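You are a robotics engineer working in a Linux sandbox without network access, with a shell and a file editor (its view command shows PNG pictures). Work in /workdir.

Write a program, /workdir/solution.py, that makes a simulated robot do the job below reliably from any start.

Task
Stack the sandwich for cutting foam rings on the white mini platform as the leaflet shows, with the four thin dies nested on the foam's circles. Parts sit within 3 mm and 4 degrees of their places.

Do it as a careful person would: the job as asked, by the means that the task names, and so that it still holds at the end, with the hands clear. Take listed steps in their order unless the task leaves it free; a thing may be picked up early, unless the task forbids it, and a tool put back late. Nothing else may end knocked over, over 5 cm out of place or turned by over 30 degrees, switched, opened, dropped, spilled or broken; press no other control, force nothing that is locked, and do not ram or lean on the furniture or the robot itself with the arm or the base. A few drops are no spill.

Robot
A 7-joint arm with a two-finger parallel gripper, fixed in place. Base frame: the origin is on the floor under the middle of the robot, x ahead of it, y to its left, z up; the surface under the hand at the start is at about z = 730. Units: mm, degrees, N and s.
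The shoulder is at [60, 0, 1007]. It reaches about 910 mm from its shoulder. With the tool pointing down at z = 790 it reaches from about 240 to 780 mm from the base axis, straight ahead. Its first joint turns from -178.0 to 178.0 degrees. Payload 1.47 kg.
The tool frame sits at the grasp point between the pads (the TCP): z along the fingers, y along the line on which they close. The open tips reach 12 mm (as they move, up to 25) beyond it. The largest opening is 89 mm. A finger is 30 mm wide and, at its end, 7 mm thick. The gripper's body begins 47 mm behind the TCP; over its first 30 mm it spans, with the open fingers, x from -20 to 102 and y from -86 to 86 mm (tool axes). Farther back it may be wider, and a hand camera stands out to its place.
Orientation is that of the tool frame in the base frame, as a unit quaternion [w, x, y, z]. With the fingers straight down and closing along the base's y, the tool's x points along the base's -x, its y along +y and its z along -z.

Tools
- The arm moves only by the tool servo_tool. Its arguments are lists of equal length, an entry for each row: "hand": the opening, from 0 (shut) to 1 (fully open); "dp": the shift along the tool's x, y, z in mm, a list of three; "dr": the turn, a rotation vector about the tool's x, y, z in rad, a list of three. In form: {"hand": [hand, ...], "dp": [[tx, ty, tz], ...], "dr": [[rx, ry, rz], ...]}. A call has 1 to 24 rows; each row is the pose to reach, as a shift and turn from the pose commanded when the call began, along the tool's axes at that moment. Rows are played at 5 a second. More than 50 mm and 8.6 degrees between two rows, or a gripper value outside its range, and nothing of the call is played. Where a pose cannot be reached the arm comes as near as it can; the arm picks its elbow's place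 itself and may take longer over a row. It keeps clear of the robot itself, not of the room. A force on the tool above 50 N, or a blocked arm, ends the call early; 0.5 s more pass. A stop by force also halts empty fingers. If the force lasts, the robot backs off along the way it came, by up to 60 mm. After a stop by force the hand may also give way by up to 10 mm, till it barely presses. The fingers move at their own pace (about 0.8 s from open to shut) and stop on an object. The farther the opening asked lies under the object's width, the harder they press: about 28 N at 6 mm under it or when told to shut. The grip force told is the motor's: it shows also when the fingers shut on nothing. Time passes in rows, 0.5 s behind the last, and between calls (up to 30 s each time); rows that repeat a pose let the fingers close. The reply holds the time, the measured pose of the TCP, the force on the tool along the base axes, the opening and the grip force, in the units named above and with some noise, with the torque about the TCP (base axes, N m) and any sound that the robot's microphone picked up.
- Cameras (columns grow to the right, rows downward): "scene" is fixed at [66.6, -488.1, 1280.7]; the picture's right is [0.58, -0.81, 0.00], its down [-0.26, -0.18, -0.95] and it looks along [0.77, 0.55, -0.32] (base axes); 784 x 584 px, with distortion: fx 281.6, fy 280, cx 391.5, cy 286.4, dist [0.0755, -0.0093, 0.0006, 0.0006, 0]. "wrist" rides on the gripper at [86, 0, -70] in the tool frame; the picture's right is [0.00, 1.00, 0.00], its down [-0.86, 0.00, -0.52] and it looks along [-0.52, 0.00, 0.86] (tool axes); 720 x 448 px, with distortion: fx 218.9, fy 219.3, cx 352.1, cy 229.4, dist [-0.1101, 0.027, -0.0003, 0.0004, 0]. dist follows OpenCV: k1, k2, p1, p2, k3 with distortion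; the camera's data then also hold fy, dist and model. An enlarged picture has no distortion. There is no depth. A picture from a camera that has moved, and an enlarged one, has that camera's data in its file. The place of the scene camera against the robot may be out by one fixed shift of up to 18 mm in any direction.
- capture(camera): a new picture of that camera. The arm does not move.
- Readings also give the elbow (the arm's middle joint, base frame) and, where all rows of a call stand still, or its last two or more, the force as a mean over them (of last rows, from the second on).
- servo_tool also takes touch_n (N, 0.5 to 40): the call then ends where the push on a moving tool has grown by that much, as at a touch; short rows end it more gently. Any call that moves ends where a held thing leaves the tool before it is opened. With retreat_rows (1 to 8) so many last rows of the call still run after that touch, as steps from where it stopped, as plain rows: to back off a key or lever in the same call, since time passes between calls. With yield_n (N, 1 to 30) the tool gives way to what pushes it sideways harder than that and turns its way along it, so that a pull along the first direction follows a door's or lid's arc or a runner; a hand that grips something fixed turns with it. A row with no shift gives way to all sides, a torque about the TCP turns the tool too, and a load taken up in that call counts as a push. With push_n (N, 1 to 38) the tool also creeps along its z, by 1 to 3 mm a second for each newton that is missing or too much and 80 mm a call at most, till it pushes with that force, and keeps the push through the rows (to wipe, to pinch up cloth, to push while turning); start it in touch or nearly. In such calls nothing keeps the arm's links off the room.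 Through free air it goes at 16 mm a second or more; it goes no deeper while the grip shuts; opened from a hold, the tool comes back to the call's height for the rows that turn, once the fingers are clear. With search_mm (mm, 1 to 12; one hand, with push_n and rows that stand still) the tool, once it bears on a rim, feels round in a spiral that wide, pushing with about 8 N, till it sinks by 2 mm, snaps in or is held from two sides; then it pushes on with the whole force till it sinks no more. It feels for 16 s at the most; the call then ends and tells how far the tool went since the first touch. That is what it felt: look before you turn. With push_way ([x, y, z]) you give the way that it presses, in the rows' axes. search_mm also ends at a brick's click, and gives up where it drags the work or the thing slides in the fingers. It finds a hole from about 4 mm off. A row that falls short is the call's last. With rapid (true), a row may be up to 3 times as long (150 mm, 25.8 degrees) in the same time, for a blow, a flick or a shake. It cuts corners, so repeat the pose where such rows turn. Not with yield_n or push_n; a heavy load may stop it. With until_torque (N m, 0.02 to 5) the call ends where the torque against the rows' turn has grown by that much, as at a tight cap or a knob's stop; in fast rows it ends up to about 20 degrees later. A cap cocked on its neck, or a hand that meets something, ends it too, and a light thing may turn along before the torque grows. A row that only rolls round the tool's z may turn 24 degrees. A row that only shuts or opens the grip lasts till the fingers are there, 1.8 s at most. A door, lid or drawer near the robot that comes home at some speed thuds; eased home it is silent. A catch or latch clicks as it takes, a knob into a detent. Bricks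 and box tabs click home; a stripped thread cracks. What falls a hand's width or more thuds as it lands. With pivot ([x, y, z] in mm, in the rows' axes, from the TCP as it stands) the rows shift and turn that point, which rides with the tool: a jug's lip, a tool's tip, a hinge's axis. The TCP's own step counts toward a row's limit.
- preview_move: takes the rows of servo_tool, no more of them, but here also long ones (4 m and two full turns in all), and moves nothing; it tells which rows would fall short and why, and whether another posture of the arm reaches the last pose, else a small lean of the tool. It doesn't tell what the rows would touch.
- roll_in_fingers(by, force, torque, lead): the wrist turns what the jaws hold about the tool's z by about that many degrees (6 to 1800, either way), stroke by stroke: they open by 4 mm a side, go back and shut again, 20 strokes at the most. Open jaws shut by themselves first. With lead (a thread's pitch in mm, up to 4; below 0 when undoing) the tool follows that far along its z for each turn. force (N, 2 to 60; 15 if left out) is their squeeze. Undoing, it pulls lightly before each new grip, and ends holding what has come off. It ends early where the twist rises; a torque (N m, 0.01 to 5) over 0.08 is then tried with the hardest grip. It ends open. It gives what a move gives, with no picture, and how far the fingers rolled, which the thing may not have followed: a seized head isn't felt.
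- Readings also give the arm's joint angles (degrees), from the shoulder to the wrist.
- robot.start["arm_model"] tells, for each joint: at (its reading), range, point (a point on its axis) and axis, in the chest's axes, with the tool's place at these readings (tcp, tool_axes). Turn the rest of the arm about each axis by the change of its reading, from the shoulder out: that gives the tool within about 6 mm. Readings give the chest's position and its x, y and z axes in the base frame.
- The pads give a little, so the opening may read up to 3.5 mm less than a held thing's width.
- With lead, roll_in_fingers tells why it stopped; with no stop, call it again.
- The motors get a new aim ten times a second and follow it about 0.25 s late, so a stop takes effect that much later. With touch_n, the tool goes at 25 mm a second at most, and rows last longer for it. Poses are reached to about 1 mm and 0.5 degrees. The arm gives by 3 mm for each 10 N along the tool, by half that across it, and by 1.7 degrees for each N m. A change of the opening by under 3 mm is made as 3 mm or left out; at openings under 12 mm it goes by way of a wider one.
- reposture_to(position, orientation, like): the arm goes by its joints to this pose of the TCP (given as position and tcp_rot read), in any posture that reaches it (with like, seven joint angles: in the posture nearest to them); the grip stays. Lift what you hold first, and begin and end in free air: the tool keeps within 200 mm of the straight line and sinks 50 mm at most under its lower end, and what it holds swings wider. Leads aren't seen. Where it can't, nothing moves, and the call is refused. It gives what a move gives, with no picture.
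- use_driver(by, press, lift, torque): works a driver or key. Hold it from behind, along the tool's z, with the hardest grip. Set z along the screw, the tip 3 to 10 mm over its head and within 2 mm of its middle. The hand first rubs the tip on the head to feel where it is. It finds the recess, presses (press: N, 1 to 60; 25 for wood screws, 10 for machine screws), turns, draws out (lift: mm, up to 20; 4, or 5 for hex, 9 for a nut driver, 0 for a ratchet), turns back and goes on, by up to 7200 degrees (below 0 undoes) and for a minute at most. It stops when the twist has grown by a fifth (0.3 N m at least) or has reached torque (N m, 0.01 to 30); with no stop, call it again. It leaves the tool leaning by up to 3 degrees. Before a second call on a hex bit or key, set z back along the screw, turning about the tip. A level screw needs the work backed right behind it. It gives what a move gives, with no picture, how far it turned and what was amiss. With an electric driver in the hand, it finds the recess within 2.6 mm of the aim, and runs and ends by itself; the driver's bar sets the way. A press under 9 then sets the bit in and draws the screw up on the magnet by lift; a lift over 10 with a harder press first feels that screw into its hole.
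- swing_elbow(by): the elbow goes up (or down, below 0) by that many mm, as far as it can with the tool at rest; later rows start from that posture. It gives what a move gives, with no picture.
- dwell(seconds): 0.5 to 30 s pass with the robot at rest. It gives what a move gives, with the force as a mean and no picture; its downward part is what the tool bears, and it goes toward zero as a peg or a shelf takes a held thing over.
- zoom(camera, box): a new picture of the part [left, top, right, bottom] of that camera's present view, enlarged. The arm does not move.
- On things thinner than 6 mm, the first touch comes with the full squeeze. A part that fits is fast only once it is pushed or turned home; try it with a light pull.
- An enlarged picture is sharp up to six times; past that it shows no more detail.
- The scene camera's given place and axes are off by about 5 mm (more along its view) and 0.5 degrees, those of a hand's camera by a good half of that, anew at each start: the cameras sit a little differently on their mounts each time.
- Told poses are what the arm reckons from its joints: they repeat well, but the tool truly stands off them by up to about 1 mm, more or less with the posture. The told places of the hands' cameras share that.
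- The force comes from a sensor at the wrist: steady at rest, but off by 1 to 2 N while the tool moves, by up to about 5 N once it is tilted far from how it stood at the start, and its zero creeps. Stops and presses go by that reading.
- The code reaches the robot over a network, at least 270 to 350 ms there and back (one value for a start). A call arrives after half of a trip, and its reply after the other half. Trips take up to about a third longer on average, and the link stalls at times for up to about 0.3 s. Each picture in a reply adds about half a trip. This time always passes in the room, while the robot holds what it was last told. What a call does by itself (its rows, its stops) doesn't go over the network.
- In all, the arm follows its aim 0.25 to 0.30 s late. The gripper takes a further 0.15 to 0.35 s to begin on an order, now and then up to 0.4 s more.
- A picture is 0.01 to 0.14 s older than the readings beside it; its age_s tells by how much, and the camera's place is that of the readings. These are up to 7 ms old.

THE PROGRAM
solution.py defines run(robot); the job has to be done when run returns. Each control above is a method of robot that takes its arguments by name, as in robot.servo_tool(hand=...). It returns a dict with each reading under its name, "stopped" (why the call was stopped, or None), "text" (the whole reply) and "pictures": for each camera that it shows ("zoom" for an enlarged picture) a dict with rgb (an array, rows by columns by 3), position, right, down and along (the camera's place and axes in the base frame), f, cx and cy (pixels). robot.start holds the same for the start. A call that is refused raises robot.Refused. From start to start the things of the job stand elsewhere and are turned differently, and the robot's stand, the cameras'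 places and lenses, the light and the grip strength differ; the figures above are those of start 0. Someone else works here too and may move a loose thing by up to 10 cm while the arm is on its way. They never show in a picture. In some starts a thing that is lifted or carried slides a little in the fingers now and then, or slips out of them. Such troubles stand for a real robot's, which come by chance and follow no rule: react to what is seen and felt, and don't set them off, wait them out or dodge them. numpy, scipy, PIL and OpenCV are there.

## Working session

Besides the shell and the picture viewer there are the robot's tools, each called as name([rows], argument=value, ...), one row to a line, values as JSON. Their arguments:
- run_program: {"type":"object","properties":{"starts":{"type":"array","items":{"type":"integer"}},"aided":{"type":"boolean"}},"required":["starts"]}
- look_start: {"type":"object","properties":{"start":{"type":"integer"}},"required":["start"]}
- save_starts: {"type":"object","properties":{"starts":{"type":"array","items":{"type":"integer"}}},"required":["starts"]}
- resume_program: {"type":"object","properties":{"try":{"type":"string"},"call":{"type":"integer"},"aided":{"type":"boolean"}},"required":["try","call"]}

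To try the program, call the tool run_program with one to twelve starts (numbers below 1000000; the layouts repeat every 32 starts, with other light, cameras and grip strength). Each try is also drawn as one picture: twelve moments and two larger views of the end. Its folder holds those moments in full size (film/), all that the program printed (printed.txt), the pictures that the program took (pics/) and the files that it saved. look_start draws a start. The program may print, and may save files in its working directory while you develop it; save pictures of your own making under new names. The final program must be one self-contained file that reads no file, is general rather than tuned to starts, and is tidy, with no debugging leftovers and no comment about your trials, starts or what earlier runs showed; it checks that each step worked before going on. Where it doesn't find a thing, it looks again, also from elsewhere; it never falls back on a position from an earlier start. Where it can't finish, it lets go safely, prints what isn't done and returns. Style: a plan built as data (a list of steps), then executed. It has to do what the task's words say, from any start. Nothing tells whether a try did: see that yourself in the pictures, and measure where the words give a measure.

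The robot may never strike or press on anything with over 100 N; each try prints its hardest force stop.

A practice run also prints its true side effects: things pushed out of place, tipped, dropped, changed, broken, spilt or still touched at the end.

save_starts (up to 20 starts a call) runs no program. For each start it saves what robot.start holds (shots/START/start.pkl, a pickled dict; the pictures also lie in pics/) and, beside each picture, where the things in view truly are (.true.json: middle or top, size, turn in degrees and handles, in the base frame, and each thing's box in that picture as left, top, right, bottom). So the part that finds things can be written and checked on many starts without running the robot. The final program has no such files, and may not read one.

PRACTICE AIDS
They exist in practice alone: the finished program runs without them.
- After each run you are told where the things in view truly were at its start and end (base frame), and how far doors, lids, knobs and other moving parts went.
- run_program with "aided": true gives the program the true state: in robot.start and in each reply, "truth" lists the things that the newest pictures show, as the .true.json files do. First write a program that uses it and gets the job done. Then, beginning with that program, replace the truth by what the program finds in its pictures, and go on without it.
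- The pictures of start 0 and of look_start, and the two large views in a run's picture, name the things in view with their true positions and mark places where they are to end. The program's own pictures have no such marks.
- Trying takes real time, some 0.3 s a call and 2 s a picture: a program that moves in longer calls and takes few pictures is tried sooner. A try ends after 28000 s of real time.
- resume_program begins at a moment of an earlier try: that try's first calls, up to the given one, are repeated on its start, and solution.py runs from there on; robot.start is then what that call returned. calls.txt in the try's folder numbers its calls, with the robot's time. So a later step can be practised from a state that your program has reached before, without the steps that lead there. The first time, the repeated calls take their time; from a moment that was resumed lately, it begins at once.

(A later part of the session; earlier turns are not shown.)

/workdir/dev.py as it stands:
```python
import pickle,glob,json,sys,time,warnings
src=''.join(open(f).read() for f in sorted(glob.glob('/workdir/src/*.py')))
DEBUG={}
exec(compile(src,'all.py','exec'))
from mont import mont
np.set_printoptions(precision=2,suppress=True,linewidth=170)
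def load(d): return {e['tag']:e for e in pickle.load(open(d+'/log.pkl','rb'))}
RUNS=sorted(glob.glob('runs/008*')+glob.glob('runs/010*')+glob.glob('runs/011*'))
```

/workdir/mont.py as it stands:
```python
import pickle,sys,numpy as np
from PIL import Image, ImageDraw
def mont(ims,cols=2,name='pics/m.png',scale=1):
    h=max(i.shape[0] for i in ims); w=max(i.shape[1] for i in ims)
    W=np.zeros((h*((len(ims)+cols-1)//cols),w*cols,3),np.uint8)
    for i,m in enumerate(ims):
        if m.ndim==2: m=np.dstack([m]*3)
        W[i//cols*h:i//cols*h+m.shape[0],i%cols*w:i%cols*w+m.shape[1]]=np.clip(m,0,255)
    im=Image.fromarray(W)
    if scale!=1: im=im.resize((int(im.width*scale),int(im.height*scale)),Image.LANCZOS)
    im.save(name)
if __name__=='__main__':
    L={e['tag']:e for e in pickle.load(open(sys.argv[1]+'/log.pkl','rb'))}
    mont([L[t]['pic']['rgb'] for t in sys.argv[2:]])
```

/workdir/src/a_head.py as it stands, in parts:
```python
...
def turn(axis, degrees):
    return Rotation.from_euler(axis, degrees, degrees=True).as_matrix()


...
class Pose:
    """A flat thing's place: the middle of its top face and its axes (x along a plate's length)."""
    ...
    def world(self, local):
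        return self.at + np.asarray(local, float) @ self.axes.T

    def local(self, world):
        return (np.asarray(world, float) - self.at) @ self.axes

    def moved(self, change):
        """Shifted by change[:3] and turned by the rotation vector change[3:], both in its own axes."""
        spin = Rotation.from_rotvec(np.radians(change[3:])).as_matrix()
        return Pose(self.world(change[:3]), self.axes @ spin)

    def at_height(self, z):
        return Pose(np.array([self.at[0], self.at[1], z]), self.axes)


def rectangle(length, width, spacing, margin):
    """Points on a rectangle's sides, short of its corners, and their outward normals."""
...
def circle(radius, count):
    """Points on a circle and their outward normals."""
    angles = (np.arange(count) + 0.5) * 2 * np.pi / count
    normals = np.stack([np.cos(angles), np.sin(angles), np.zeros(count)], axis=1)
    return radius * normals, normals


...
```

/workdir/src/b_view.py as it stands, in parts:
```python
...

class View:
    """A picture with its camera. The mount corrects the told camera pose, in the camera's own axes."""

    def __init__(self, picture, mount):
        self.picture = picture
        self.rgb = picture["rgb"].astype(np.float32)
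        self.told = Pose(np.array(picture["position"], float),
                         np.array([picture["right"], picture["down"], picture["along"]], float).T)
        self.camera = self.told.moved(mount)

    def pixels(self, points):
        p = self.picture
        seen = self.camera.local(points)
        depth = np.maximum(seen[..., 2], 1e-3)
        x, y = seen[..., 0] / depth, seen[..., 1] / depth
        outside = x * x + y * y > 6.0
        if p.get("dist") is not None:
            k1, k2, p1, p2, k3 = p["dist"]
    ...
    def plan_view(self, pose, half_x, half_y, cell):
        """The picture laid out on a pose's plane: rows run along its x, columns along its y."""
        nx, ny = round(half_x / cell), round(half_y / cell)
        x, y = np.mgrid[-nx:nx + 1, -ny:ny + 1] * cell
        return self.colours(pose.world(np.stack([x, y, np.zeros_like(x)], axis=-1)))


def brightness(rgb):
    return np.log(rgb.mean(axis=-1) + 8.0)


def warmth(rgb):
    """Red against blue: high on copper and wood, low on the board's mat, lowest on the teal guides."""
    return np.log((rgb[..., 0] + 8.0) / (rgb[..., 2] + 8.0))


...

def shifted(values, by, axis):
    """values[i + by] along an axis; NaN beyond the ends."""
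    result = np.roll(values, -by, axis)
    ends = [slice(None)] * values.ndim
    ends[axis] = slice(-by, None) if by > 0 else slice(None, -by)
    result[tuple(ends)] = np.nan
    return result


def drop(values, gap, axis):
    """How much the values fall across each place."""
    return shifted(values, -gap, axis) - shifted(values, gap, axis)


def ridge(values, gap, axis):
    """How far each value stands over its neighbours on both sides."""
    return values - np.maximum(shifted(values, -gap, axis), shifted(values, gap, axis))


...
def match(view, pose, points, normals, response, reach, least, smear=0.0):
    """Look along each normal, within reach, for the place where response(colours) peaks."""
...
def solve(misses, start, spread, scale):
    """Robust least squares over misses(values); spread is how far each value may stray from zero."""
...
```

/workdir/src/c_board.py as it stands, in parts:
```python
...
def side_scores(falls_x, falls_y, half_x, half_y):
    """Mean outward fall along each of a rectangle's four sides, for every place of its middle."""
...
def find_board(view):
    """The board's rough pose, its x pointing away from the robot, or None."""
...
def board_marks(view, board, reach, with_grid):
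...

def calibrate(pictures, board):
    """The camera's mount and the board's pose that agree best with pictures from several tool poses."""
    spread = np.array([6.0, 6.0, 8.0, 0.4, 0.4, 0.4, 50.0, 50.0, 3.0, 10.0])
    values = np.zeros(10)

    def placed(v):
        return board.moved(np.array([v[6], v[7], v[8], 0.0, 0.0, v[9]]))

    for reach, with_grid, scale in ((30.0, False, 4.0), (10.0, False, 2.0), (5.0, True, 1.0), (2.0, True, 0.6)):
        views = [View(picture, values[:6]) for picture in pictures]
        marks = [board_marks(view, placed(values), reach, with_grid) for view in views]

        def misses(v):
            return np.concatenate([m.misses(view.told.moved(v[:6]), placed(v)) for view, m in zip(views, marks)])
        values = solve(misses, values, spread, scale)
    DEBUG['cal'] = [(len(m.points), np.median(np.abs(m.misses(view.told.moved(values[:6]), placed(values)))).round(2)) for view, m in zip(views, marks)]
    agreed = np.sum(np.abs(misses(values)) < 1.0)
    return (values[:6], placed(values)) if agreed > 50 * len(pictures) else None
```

View /workdir/pics/m.png

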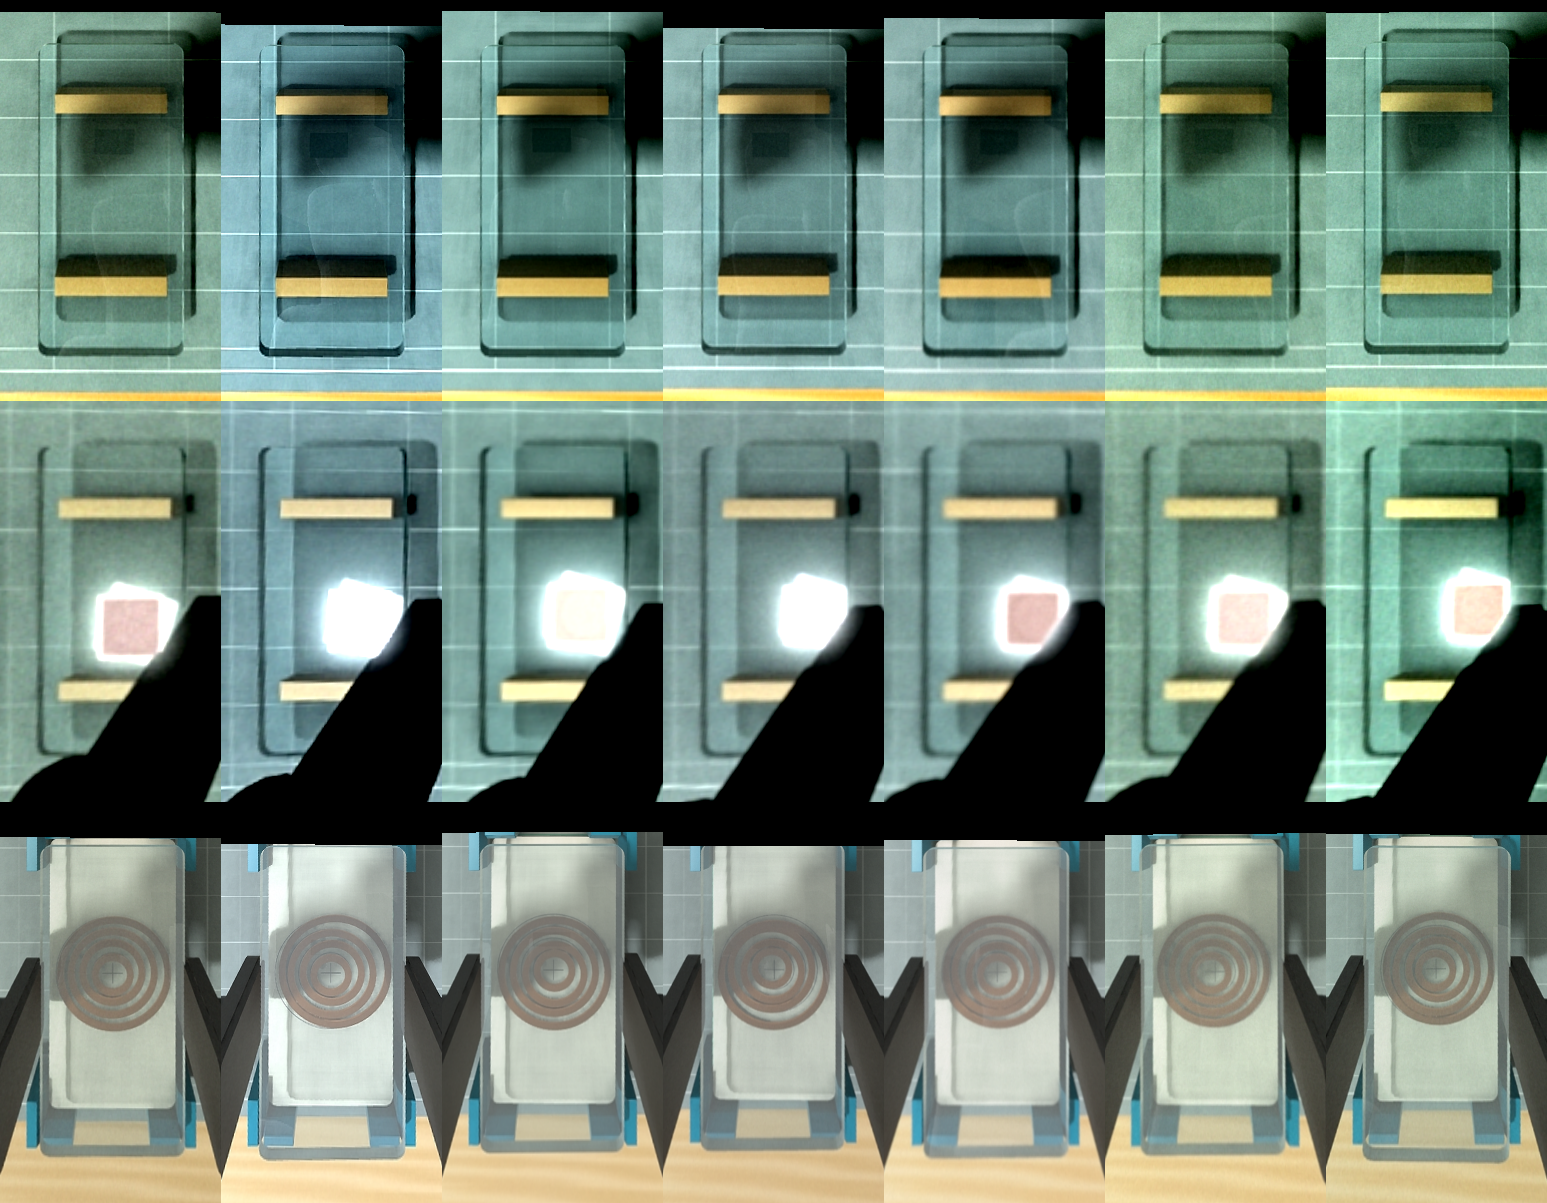

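```bash
cd /workdir; python3 - <<'E'
s=open('src/b_view.py').read()
s=s.replace('''class View:
    """A picture with its camera. The mount corrects the told camera pose, in the camera's own axes."""

    def __init__(self, picture, mount):
        self.picture = picture
        self.rgb = picture["rgb"].astype(np.float32)
        self.told = Pose(np.array(picture["position"], float),
                         np.array([picture["right"], picture["down"], picture["along"]], float).T)
        self.camera = self.told.moved(mount)
''','''def told_camera(picture):
    axes = np.array([picture["right"], picture["down"], picture["along"]], float).T
    return Pose(np.array(picture["position"], float), axes)


@dataclass(frozen=True)
class Mount:
    """How the true camera differs from the told one."""
    shift: np.ndarray               # fixed in the base frame
    change: np.ndarray              # shift and turn in the camera's own axes

    @staticmethod
    def as_told():
        return Mount(np.zeros(3), np.zeros(6))

    def camera(self, picture):
        told = told_camera(picture)
        return Pose(told.at + self.shift, told.axes).moved(self.change)


class View:
    """A picture with its camera."""

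    def __init__(self, picture, mount):
        self.picture = picture
        self.rgb = picture["rgb"].astype(np.float32)
        self.camera = mount.camera(picture)
''')
s=s.replace('''def shifted(values''','''def whiteness(rgb):
    return np.log(rgb.min(axis=-1) + 8.0)


def shifted(values''')
open('src/b_view.py','w').write(s)
s=open('src/c_board.py').read()
i=s.index('def calibrate')
s=s[:i]+'''def told_shift(pictures, tool_places):
    """The fixed level shift that makes the told camera places ride rigidly on the tool."""
    cameras = [told_camera(picture) for picture in pictures]
    terms = np.vstack([np.hstack([np.eye(3)[:, :2], camera.axes]) for camera in cameras])
    gaps = np.concatenate([place - camera.at for camera, place in zip(cameras, tool_places)])
    return np.append(np.linalg.lstsq(terms, gaps, rcond=None)[0][:2], 0.0)


def calibrate(pictures, shift, board):
    """The mount and the board's pose that agree best with pictures from several tool poses, or None."""
    spread = np.array([6.0, 6.0, 8.0, 0.4, 0.4, 0.4, 50.0, 50.0, 3.0, 10.0])
    values = np.zeros(10)

    def unpack(v):
        return Mount(shift, v[:6]), board.moved(np.array([v[6], v[7], v[8], 0.0, 0.0, v[9]]))

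    def misses(v):
        mount, pose = unpack(v)
        return np.concatenate([m.misses(mount.camera(picture), pose) for picture, m in zip(pictures, marks)])

    for reach, with_grid, scale in ((30.0, False, 4.0), (10.0, False, 2.0), (5.0, True, 1.0), (2.0, True, 0.6)):
        mount, pose = unpack(values)
        marks = [board_marks(View(picture, mount), pose, reach, with_grid) for picture in pictures]
        values = solve(misses, values, spread, scale)
    agreed = np.sum(np.abs(misses(values)) < 1.0)
    return unpack(values) if agreed > 100 * len(pictures) else None


'''
open('src/c_board.py','w').write(s)
E
cat > src/d_parts.py <<'E'
# ---------------------------------------------------------------- finding the parts

CHANNELS = {"black": lambda rgb: -brightness(rgb), "green": greenness, "white": whiteness, "copper": warmth}
CONTRASTS = {"black": 0.3, "green": 0.08, "white": 0.15, "copper": 0.2, "clear": 0.025}


def wall_shade(rgb, axis, gaps):
    """A clear plate shows by its walls: bands that are darker than both their sides."""
    dark = -brightness(rgb)
    return np.fmax.reduce([ridge(dark, gap, axis) for gap in gaps])


def plate_scores(view, part, plane, half_x, half_y, cell):
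    """How well each of a plate's four sides shows, for every place of its middle on the plane."""
    if part.look == "clear":
        plane = plane.moved(np.array([0.0, 0.0, -part.thickness / 2, 0.0, 0.0, 0.0]))
    rgb = cv2.GaussianBlur(view.plan_view(plane, half_x, half_y, cell), (3, 3), 0.7)
    contrast = CONTRASTS[part.look]
    if part.look == "clear":
        gaps = [max(1, round(width / cell)) for width in (1.5, 3.0)]
        shade = [np.tanh(np.maximum(wall_shade(cv2.blur(rgb, size), axis, gaps), 0.0) / contrast)
                 for axis, size in ((0, (7, 1)), (1, (1, 7)))]
        falls = [lambda sign, s=s: s for s in shade]
    else:
        steps = [np.tanh(drop(CHANNELS[part.look](rgb), 2, axis) / contrast) for axis in (0, 1)]
        falls = [lambda sign, s=s: sign * s for s in steps]
    return side_scores(*falls, PLATE[0] / 2 / cell, PLATE[1] / 2 / cell)


def ring_scores(view, part, plane, half_x, half_y, cell):
    """How well each quarter of a ring shows, for every place of its middle on the plane."""
    warm = cv2.GaussianBlur(warmth(view.plan_view(plane, half_x, half_y, cell)), (3, 3), 0.7)
    size = warm.shape[::-1]

    def seen_from(offset):
        move = np.array([[1.0, 0.0, -offset[1] / cell], [0.0, 1.0, -offset[0] / cell]])
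        return cv2.warpAffine(warm, move, size, borderValue=np.nan)
    quarters = np.zeros((4,) + warm.shape, np.float32)
    for k, (point, normal) in enumerate(zip(*circle((part.width - RING_WALL) / 2, 24))):
        sides = np.maximum(seen_from(point - RING_WALL * normal), seen_from(point + RING_WALL * normal))
        quarters[k // 6] += np.nan_to_num(np.tanh((seen_from(point) - sides) / CONTRASTS["copper"])) / 6
    return quarters


def has_colour(view, part, pose):
    """Whether the middle of a plate has the part's colour, set against the things around it."""
    if part.look in ("clear", "copper"):
        return True
    inside = np.nanmedian(view.plan_view(pose, 50.0, 22.0, 4.0), axis=(0, 1))
    around = np.nanpercentile(view.plan_view(pose, 70.0, 50.0, 4.0)[:, [0, 1, 2, -3, -2, -1]], 65, axis=(0, 1))
    lighter, greener = (channel(inside) - channel(around) for channel in (brightness, greenness))
    return {"black": lighter < -0.4, "green": greener > 0.06, "white": lighter > 0.05 and greener < 0.06}[part.look]


def search(views, part, plane, reach, yaws=(0.0,), cell=1.0, allowed=None):
    """The best score and pose of a part on a plane, within reach (along its x and y) of the plane's middle."""
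    scores_of = ring_scores if part.is_ring else plate_scores
    rim = np.array([part.width] * 2 if part.is_ring else PLATE) / 2 + 8.0
    candidates = []
    for yaw in (0.0,) if part.is_ring else yaws:
        turned = plane.moved(np.array([0.0, 0.0, 0.0, 0.0, 0.0, yaw]))
        half = np.abs(turn("z", yaw)[:2, :2]) @ reach + rim
        sides = np.mean([scores_of(view, part, turned, *half, cell) for view in views], axis=0)
        score = 0.7 * sides.mean(axis=0) + 0.3 * sides.min(axis=0)
        for _ in range(4):
            place = np.array(np.unravel_index(np.argmax(score), score.shape))
            at = turned.world([*(place - np.array(score.shape) // 2) * cell, 0.0])
            candidates.append((float(score.max()), Pose(at, turned.axes)))
            cv2.circle(score, (int(place[1]), int(place[0])), round(10.0 / cell), -1.0, -1)
    for score, pose in sorted(candidates, key=lambda candidate: -candidate[0]):
        if (np.all(np.abs(plane.local(pose.at)[:2]) <= np.add(reach, 2.0)) and (allowed is None or allowed(pose))
                and score > 0.1 and has_colour(views[0], part, pose)):
            return score, pose
    return 0.0, None


def part_marks(view, part, pose, reach):
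    """The part's outline as this camera sees it, matched in the picture."""
    if part.is_ring:
        outer, inner = circle(part.width / 2, 72), circle(part.width / 2 - RING_WALL, 72)
        points, normals = np.vstack([outer[0], inner[0]]), np.vstack([outer[1], -inner[1]])
    else:
        points, normals = rectangle(*PLATE, 2.5, 6.0)
    contrast = CONTRASTS[part.look]
    if part.look == "clear":
        return match(view, pose, points - UP * part.thickness / 2, normals,
                     lambda rgb: wall_shade(rgb, 1, (4, 8, 14)), reach, 0.5 * contrast, 1.5)
    if part.look != "white":
        wall_shows = np.sum((pose.local(view.camera.at) - points) * normals, axis=1) > 0
        points = points - np.outer(wall_shows, UP) * part.thickness
    return match(view, pose, points, normals, lambda rgb: drop(CHANNELS[part.look](rgb), 3, 1),
                 reach, 0.5 * contrast, 0.2 if part.is_ring else 1.0)


def print_marks(view, pose, covered, reach):
    """The foam's cross and those of its circles that no die covers yet, matched in the picture."""
    arm = np.array([-3.5, -2.5, -1.5, 1.5, 2.5, 3.5])
    shapes = [(np.outer(arm, np.eye(3)[k]), np.tile(np.eye(3)[1 - k], (len(arm), 1))) for k in (0, 1)]
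    shapes += [circle(die.width / 2, 72) for die in DIES[covered:]]

    def printed_line(rgb):
        light, warm = brightness(rgb), warmth(rgb)
        plain = (np.abs(drop(light, 7, 1)) < 0.15) & (np.abs(drop(warm, 7, 1)) < 0.1) & (ridge(warm, 7, 1) < 0.15)
        return np.where(plain, 0.5 * (shifted(light, -5, 1) + shifted(light, 5, 1)) - light, 0.0)
    return match(view, pose, *(np.vstack(half) for half in zip(*shapes)), printed_line, reach, 0.04, 0.2)


def refine(views, marks_of, pose, spread, reaches):
    """Fit a pose to the edges that marks_of(view, pose, reach) matches; also the share of them that agree."""
    spread, change = np.array(spread, float), np.zeros(6)

    def misses(values):
        return np.concatenate([m.misses(view.camera, pose.moved(values)) for view, m in zip(views, marks)])

    for reach in reaches:
        marks = [marks_of(view, pose.moved(change), reach) for view in views]
        pixel = np.linalg.norm(pose.at - views[0].camera.at) / views[0].picture["f"]
        change = solve(misses, change, spread, max(0.6, 0.2 * reach / pixel))
    agreeing = np.abs(misses(change)) < max(1.0, 0.35 / pixel)
    return pose.moved(change), agreeing.sum() / sum(len(m.found) for m in marks)


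def refine_part(views, part, pose, height=2.0, tilt=2.0):
    spread = (5.0, 5.0, height, tilt, tilt, 0.01 if part.is_ring else 5.0)
    reaches = (1.5, 1.0, 0.6) if part.is_ring else (4.0, 2.0, 1.0)
    return refine(views, lambda view, at, reach: part_marks(view, part, at, reach), pose, spread, reaches)


def refine_print(view, pose, covered):
    return refine([view], lambda v, at, reach: print_marks(v, at, covered, reach), pose,
                  (2.0, 2.0, 0.5, 0.05, 0.05, 0.05), (2.4, 1.0, 0.5))


def find_platform(view, board):
    """The white plate with a teal guide at each corner, or None."""
    def between_guides(pose):
        corners = [[x * (PLATE[0] / 2 + 1.0), y * (PLATE[1] / 2 + 1.0), 12.0] for x in (-1, 1) for y in (-1, 1)]
        patches = [warmth(view.plan_view(Pose(pose.world(corner), pose.axes), 9.0, 9.0, 1.0)) for corner in corners]
        mat = np.nanmedian(warmth(view.plan_view(board, 100.0, 300.0, 10.0)))
        return sum(np.mean(patch < mat - 0.3) > 0.1 for patch in patches) >= 3
    plane = board.at_height(board.at[2] + PLATFORM.thickness)
    return search([view], PLATFORM, plane, np.array(BOARD[:2]) / 2, allowed=between_guides)[1]


E
cat >> dev.py <<'E'
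KEY={'black':SPACER,'green':GREEN_PAD,'marked':FOAM,'tiny':DIES[0],'small':DIES[1],'medium':DIES[2],'large':DIES[3],'clear':CLEAR_PAD}
def setup(d):
    L=load(d)
    tags=['start']+[f'cal{i}' for i in range(5)]
    sh=told_shift([L[t]['pic'] for t in tags],[np.array(L[t]['position']) for t in tags])
    b=find_board(View(L['cal0']['pic'],Mount.as_told()))
    m,B=calibrate([L[t]['pic'] for t in tags[1:]],sh,b)
    return m,B
def cached(d,C={}):
    import os
    if not C and os.path.exists('cal2.pkl'): C.update(pickle.load(open('cal2.pkl','rb')))
    if d not in C:
        m,B=setup(d); C[d]=(m.shift,m.change,B.at,B.axes); pickle.dump(C,open('cal2.pkl','wb'))
    a=C[d]; return Mount(a[0],a[1]),Pose(a[2],a[3])
E
cat > t3.py <<'E'
from dev import *
for d in RUNS:
    L=load(d); m,B=cached(d); T=L['cal4']['truth']; t0=time.time()
    v0=View(L['cal0']['pic'],m)
    p=find_platform(v0,B); p,q=refine_part([View(L[f'cal{i}']['pic'],m) for i in (4,1,2)],PLATFORM,p,1,.05)
    s=f"{d[5:]} plat {B.local(p.at)} {p.yaw-B.yaw:.1f} q{q:.2f} err {(p.at-T['white']['centre'])[:2]}"
    for k,part in KEY.items():
        sc,pose=search([v0],part,B.at_height(B.at[2]+9+part.thickness),np.array([120,370.]),allowed=lambda x:np.linalg.norm(x.at-p.at)>30)
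        s+=f" | {sc:.2f} "+('none' if pose is None else f"{np.linalg.norm((pose.at-L['large_look']['truth'][k]['centre'] if k not in T else pose.at-T[k]['centre'])[:2]):.0f}")
    print(s,round(time.time()-t0,1))
E
python3 t3.py
```

```text
008_start0 plat [-27.57  -0.    10.76] -0.1 q0.75 err [0.16 0.32] | 0.96 0 | 0.35 552 | 1.00 2 | 0.64 1 | 0.23 3 | 0.72 1 | 0.52 2 | 0.49 0 0.7
008_start1 plat [-27.77   0.12  10.38] -0.1 q0.76 err [ 0.14 -0.14] | 0.97 0 | 0.45 127 | 1.00 0 | 0.74 1 | 0.33 1 | 0.76 1 | 0.65 1 | 0.72 1 0.6
008_start4 plat [-27.63   0.13  10.85] -0.1 q0.73 err [-0.06  0.12] | 0.95 0 | 0.34 553 | 1.00 0 | 0.74 0 | 0.29 1 | 0.72 0 | 0.61 1 | 0.64 0 0.6
008_start5 plat [-27.65   0.06  10.82] 0.0 q0.72 err [0.69 0.27] | 0.95 1 | 0.34 552 | 0.99 1 | 0.66 1 | 0.31 2 | 0.65 1 | 0.61 2 | 0.36 30 0.6
010_start10 plat [-27.54   0.07  11.21] -0.1 q0.69 err [0.42 0.22] | 0.92 0 | 0.34 551 | 0.99 1 | 0.61 0 | 0.27 1 | 0.44 0 | 0.49 1 | 0.52 1 0.6
010_start11 plat [-27.49   0.04  11.2 ] -0.1 q0.71 err [ 0.4  -0.46] | 0.93 1 | 0.35 553 | 0.99 1 | 0.67 1 | 0.31 2 | 0.55 2 | 0.48 2 | 0.54 2 0.6
010_start12 plat [-27.52   0.08  10.91] -0.0 q0.74 err [-0.71  0.02] | 0.96 0 | 0.34 552 | 1.00 1 | 0.79 1 | 0.13 4 | 0.73 1 | 0.53 3 | 0.63 1 0.6
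010_start13 plat [-27.74   0.14  10.67] -0.1 q0.74 err [0.28 0.57] | 0.97 0 | 0.46 127 | 1.00 2 | 0.74 1 | 0.48 1 | 0.81 1 | 0.70 1 | 0.00 none 0.6
010_start2 plat [-27.69   0.21  10.53] 0.0 q0.74 err [0.47 0.51] | 0.96 1 | 0.35 551 | 1.00 1 | 0.69 0 | 0.37 2 | 0.72 0 | 0.66 2 | 0.64 2 0.6
010_start3 plat [-27.63   0.24  10.66] -0.0 q0.80 err [0.21 0.24] | 0.97 0 | 0.36 551 | 1.00 1 | 0.70 0 | 0.36 1 | 0.72 0 | 0.58 1 | 0.00 none 0.6
010_start6 plat [-27.51   0.05  11.09] 0.1 q0.73 err [1.12 0.34] | 0.95 1 | 0.34 552 | 0.99 1 | 0.68 1 | 0.33 1 | 0.55 1 | 0.54 1 | 0.37 415 0.7
010_start7 plat [-27.69   0.08  10.82] -0.0 q0.73 err [0.47 0.34] | 0.96 1 | 0.47 126 | 1.00 0 | 0.69 1 | 0.50 2 | 0.73 1 | 0.74 2 | 0.70 0 0.6
010_start8 plat [-27.48   0.01  11.24] -0.2 q0.70 err [0.2  0.02] | 0.93 1 | 0.34 553 | 1.00 0 | 0.63 0 | 0.40 1 | 0.52 0 | 0.55 1 | 0.51 1 0.7
010_start9 plat [-27.78   0.24  10.25] -0.0 q0.79 err [0.91 0.25] | 0.96 0 | 0.34 551 | 1.00 0 | 0.80 0 | 0.32 3 | 0.82 0 | 0.69 2 | 0.72 2 0.6
011_start1 plat [-27.77   0.12  10.38] -0.1 q0.76 err [ 0.14 -0.14] | 0.97 0 | 0.45 127 | 1.00 0 | 0.74 1 | 0.33 1 | 0.76 1 | 0.65 1 | 0.72 1 0.7
011_start10 plat [-27.45  -0.02  11.19] 0.0 q0.70 err [0.33 0.08] | 0.93 0 | 0.33 551 | 0.99 1 | 0.60 1 | 0.25 0 | 0.48 0 | 0.45 1 | 0.52 1 0.6
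011_start3 plat [-27.64   0.18  10.62] -0.0 q0.80 err [0.24 0.14] | 0.97 0 | 0.36 552 | 1.00 1 | 0.72 0 | 0.37 1 | 0.73 0 | 0.59 1 | 0.00 none 0.6
011_start8 plat [-27.39  -0.04  11.26] -0.1 q0.73 err [0.38 0.07] | 0.93 1 | 0.35 553 | 1.00 0 | 0.68 0 | 0.41 1 | 0.55 0 | 0.53 1 | 0.34 345 0.6
```

```bash
cd /workdir && ls -la . src runs | head -100 && wc -l src/*.py
```

```text
.:
total 100
drwxr-xr-x  7 agent agent 4096 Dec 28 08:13 .
drwxr-xr-x 22 root  root  4096 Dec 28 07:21 ..
-rw-r--r--  1 agent agent 2905 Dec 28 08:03 body.py
-rw-r--r--  1 agent agent 4674 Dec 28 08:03 body_aided.py
-rw-r--r--  1 agent agent 4735 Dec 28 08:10 cal.pkl
-rw-r--r--  1 agent agent 5725 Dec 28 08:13 cal2.pkl
-rw-r--r--  1 agent agent 1127 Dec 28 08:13 dev.py
-rw-r--r--  1 agent agent 1340 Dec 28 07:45 head.py
-rw-r--r--  1 agent agent 2801 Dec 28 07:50 lib.py
-rw-r--r--  1 agent agent  687 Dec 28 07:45 mont.py
drwxr-xr-x  2 agent agent 4096 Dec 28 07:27 pics
drwxr-xr-x 27 agent agent 4096 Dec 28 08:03 runs
drwxr-xr-x 34 agent agent 4096 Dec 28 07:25 shots
-rw-r--r--  1 agent agent  840 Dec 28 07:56 slides.py
-rw-r--r--  1 agent agent 5706 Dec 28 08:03 solution.py
drwxr-xr-x  2 agent agent 4096 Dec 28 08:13 src
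drwxr-xr-x  3 agent agent 4096 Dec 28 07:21 start0
-rw-r--r--  1 agent agent 1015 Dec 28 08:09 t1.py
-rw-r--r--  1 agent agent  478 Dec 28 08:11 t2.py
-rw-r--r--  1 agent agent  726 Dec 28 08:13 t3.py
-rw-r--r--  1 agent agent  520 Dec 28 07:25 tab.py

runs:
total 108
drwxr-xr-x 27 agent agent 4096 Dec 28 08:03 .
drwxr-xr-x  7 agent agent 4096 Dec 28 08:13 ..
drwxr-xr-x  3 agent agent 4096 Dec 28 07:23 002_start1
drwxr-xr-x  4 agent agent 4096 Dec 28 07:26 004_start0
drwxr-xr-x  4 agent agent 4096 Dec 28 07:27 005_start0
drwxr-xr-x  4 agent agent 4096 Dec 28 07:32 006_start0
drwxr-xr-x  4 agent agent 4096 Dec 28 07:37 007_start0
drwxr-xr-x  4 agent agent 4096 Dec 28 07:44 008_start0
drwxr-xr-x  4 agent agent 4096 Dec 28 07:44 008_start1
drwxr-xr-x  4 agent agent 4096 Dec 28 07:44 008_start4
drwxr-xr-x  4 agent agent 4096 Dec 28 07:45 008_start5
drwxr-xr-x  4 agent agent 4096 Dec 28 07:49 009_start0
drwxr-xr-x  4 agent agent 4096 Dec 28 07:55 010_start10
drwxr-xr-x  4 agent agent 4096 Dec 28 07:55 010_start11
drwxr-xr-x  4 agent agent 4096 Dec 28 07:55 010_start12
drwxr-xr-x  4 agent agent 4096 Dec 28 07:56 010_start13
drwxr-xr-x  4 agent agent 4096 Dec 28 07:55 010_start2
drwxr-xr-x  4 agent agent 4096 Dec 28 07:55 010_start3
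drwxr-xr-x  4 agent agent 4096 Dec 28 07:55 010_start6
drwxr-xr-x  4 agent agent 4096 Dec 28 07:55 010_start7
drwxr-xr-x  4 agent agent 4096 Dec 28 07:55 010_start8
drwxr-xr-x  4 agent agent 4096 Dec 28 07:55 010_start9
drwxr-xr-x  4 agent agent 4096 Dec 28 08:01 011_start1
drwxr-xr-x  4 agent agent 4096 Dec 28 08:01 011_start10
drwxr-xr-x  4 agent agent 4096 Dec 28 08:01 011_start3
drwxr-xr-x  4 agent agent 4096 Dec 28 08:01 011_start8
drwxr-xr-x  4 agent agent 4096 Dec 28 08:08 012_start0

src:
total 36
drwxr-xr-x 2 agent agent 4096 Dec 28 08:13 .
drwxr-xr-x 7 agent agent 4096 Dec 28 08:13 ..
-rw-r--r-- 1 agent agent 4399 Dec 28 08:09 a_head.py
-rw-r--r-- 1 agent agent 5832 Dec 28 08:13 b_view.py
-rw-r--r-- 1 agent agent 3699 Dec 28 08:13 c_board.py
-rw-r--r-- 1 agent agent 7943 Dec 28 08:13 d_parts.py
  123 src/a_head.py
  138 src/b_view.py
   73 src/c_board.py
  144 src/d_parts.py
  478 total
```

```bash
cd /workdir && cat src/a_head.py src/b_view.py
```

```text
"""Stack the die-cutting sandwich on the white mini platform, in the leaflet's order.

All lengths are in mm, angles in degrees and forces in N; places are in the base frame.
"""
import math
from dataclasses import dataclass, replace

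import cv2
import numpy as np
from scipy.optimize import least_squares
from scipy.spatial.transform import Rotation

# The things of the job.
TABLE_Z = 730.0
BOARD = (240.0, 740.0, 17.0)        # depth, length, thickness of the gridded board
GRID_PITCH = 25.0
PLATE = (124.0, 58.0)               # length and width of the platform and of every plate
RING_WALL = 3.0
REST_HEIGHT = 9.0                   # risers and pedestals hold the parts this far over the board
UP = np.array([0.0, 0.0, 1.0])


@dataclass(frozen=True)
class Part:
    name: str
    look: str                       # black, green, white, clear or copper
    width: float
    thickness: float
    squeeze: float = 2.0            # how far under its width the jaws are asked to close

    @property
    def is_ring(self):
        return self.look == "copper"


PLATFORM = Part("white platform", "white", PLATE[1], 10.0)
SPACER = Part("black card spacer", "black", PLATE[1], 1.0, squeeze=1.0)
GREEN_PAD = Part("green pad", "green", PLATE[1], 3.0)
FOAM = Part("foam strip", "white", PLATE[1], 2.0, squeeze=4.0)
DIES = [Part(f"{size} die", "copper", width, 1.0)
        for size, width in (("tiny", 19.0), ("small", 30.0), ("medium", 41.0), ("large", 52.0))]
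CLEAR_PAD = Part("clear pad", "clear", PLATE[1], 3.0)


# ---------------------------------------------------------------- geometry

def turn(axis, degrees):
    return Rotation.from_euler(axis, degrees, degrees=True).as_matrix()


def wrap(degrees, period=360.0):
    return (degrees + period / 2) % period - period / 2


def unit(vectors):
    return vectors / np.linalg.norm(vectors, axis=-1, keepdims=True)


@dataclass(frozen=True)
class Pose:
    """A flat thing's place: the middle of its top face and its axes (x along a plate's length)."""
    at: np.ndarray
    axes: np.ndarray

    @staticmethod
    def level(x, y, z, yaw):
        return Pose(np.array([x, y, z], float), turn("z", yaw))

    @property
    def yaw(self):
        return math.degrees(math.atan2(self.axes[1, 0], self.axes[0, 0]))

    @property
    def tilt(self):
        return math.degrees(math.acos(min(1.0, abs(self.axes[2, 2]))))

    def world(self, local):
        return self.at + np.asarray(local, float) @ self.axes.T

    def local(self, world):
        return (np.asarray(world, float) - self.at) @ self.axes

    def moved(self, change):
        """Shifted by change[:3] and turned by the rotation vector change[3:], both in its own axes."""
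        spin = Rotation.from_rotvec(np.radians(change[3:])).as_matrix()
        return Pose(self.world(change[:3]), self.axes @ spin)

    def at_height(self, z):
        return Pose(np.array([self.at[0], self.at[1], z]), self.axes)


def rectangle(length, width, spacing, margin):
    """Points on a rectangle's sides, short of its corners, and their outward normals."""
    points, normals = [], []
    for axis, half, span in ((0, length / 2, width / 2), (1, width / 2, length / 2)):
        for sign in (-1.0, 1.0):
            for s in np.linspace(margin - span, span - margin, int(2 * (span - margin) / spacing) + 1):
                normal = sign * np.eye(3)[axis]
                points.append(half * normal + s * np.eye(3)[1 - axis])
                normals.append(normal)
    return np.array(points), np.array(normals)


def circle(radius, count):
    """Points on a circle and their outward normals."""
    angles = (np.arange(count) + 0.5) * 2 * np.pi / count
    normals = np.stack([np.cos(angles), np.sin(angles), np.zeros(count)], axis=1)
    return radius * normals, normals


def grid_lines(spacing):
    """Points on the board's printed lines, between their crossings, and the normals to the lines."""
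    points, normals = [], []
    counts = [int((size / 2 - 15) // GRID_PITCH) for size in BOARD[:2]]
    for axis in (0, 1):
        span = counts[1 - axis] * GRID_PITCH
        for line in range(-counts[axis], counts[axis] + 1):
            for s in np.arange(spacing / 2 - span, span, spacing):
                points.append(line * GRID_PITCH * np.eye(3)[axis] + s * np.eye(3)[1 - axis])
                normals.append(np.eye(3)[axis])
    return np.array(points), np.array(normals)


# ---------------------------------------------------------------- pictures

def told_camera(picture):
    axes = np.array([picture["right"], picture["down"], picture["along"]], float).T
    return Pose(np.array(picture["position"], float), axes)


@dataclass(frozen=True)
class Mount:
    """How the true camera differs from the told one."""
    shift: np.ndarray               # fixed in the base frame
    change: np.ndarray              # shift and turn in the camera's own axes

    @staticmethod
    def as_told():
        return Mount(np.zeros(3), np.zeros(6))

    def camera(self, picture):
        told = told_camera(picture)
        return Pose(told.at + self.shift, told.axes).moved(self.change)


class View:
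    """A picture with its camera."""

    def __init__(self, picture, mount):
        self.picture = picture
        self.rgb = picture["rgb"].astype(np.float32)
        self.camera = mount.camera(picture)

    def pixels(self, points):
        p = self.picture
        seen = self.camera.local(points)
        depth = np.maximum(seen[..., 2], 1e-3)
        x, y = seen[..., 0] / depth, seen[..., 1] / depth
        outside = x * x + y * y > 6.0
        if p.get("dist") is not None:
            k1, k2, p1, p2, k3 = p["dist"]
            r2 = np.minimum(x * x + y * y, 6.0)
            gain = 1 + r2 * (k1 + r2 * (k2 + r2 * k3))
            x, y = (x * gain + 2 * p1 * x * y + p2 * (r2 + 2 * x * x),
                    y * gain + 2 * p2 * x * y + p1 * (r2 + 2 * y * y))
        found = np.stack([p["cx"] + p["f"] * x, p["cy"] + p.get("fy", p["f"]) * y], axis=-1)
        found[outside] = -1000.0
        return found

    def colours(self, points):
        """The colours at a two-dimensional array of points; NaN outside the picture."""
        where = self.pixels(points).astype(np.float32)
        return cv2.remap(self.rgb, where[..., 0], where[..., 1], cv2.INTER_LINEAR,
                         borderMode=cv2.BORDER_CONSTANT, borderValue=(np.nan,) * 3)

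    def plan_view(self, pose, half_x, half_y, cell):
        """The picture laid out on a pose's plane: rows run along its x, columns along its y."""
        nx, ny = round(half_x / cell), round(half_y / cell)
        x, y = np.mgrid[-nx:nx + 1, -ny:ny + 1] * cell
        return self.colours(pose.world(np.stack([x, y, np.zeros_like(x)], axis=-1)))


def brightness(rgb):
    return np.log(rgb.mean(axis=-1) + 8.0)


def warmth(rgb):
    """Red against blue: high on copper and wood, low on the board's mat, lowest on the teal guides."""
    return np.log((rgb[..., 0] + 8.0) / (rgb[..., 2] + 8.0))


def greenness(rgb):
    return np.log((rgb[..., 1] + 8.0) / (rgb[..., 0] + 8.0))


def whiteness(rgb):
    return np.log(rgb.min(axis=-1) + 8.0)


def shifted(values, by, axis):
    """values[i + by] along an axis; NaN beyond the ends."""
    result = np.roll(values, -by, axis)
    ends = [slice(None)] * values.ndim
    ends[axis] = slice(-by, None) if by > 0 else slice(None, -by)
    result[tuple(ends)] = np.nan
    return result


def drop(values, gap, axis):
    """How much the values fall across each place."""
    return shifted(values, -gap, axis) - shifted(values, gap, axis)


def ridge(values, gap, axis):
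    """How far each value stands over its neighbours on both sides."""
    return values - np.maximum(shifted(values, -gap, axis), shifted(values, gap, axis))


@dataclass(frozen=True)
class Marks:
    """Model points matched in a picture: each must lie in a plane through the camera."""
    points: np.ndarray              # in the thing's own axes
    planes: np.ndarray              # plane normals in camera axes, scaled to give pixels
    found: np.ndarray               # which of the model's points were matched

    def misses(self, camera, pose):
        return np.sum(camera.local(pose.world(self.points)) * self.planes, axis=1)


def match(view, pose, points, normals, response, reach, least, smear=0.0):
    """Look along each normal, within reach, for the place where response(colours) peaks."""
    tangents = np.cross(UP, normals)
    centres, across, along = pose.world(points), normals @ pose.axes.T, tangents @ pose.axes.T
    sight = centres - view.camera.at
    pixel = np.linalg.norm(sight, axis=1) / view.picture["f"]
    facing = np.abs(np.sum(unit(np.cross(sight, along)) * across, axis=1))
    pace = 0.5 * pixel / np.maximum(facing, 0.3)
    count = int(min(reach / pace.min(), 150)) + 8
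    offsets = pace[:, None] * np.arange(-count, count + 1)
    line = centres[:, None] + offsets[..., None] * across[:, None]
    colours = np.mean([view.colours(line + s * along[:, None]) for s in np.linspace(-smear, smear, 5)], axis=0)
    strength = np.nan_to_num(response(cv2.GaussianBlur(colours, (5, 1), 1.0)), nan=-1.0)
    within = np.abs(offsets) <= np.maximum(reach, 2 * pace)[:, None]
    best = np.clip(np.argmax(np.where(within, strength, -1.0), axis=1), 1, 2 * count - 1)
    rows = np.arange(len(points))
    before, peak, after = (strength[rows, best + k] for k in (-1, 0, 1))
    found = (peak > least) & (peak >= before) & (peak >= after) & (np.minimum(before, after) > -1.0)
    nudge = 0.5 * (after - before) / np.maximum(2 * peak - before - after, 1e-9)
    hits = centres + (offsets[rows, best] + np.clip(nudge, -1, 1) * pace)[:, None] * across
    planes = unit(np.cross(hits - view.camera.at, along)) @ view.camera.axes / pixel[:, None]
    return Marks(points[found], planes[found], found)


def solve(misses, start, spread, scale):
    """Robust least squares over misses(values); spread is how far each value may stray from zero."""
    def residuals(values):
        raw = misses(values) / scale
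        return np.concatenate([np.sign(raw) * np.sqrt(np.log1p(raw * raw)), values / spread])
    return least_squares(residuals, start, x_scale=np.minimum(spread, 1.0), max_nfev=25).x
```

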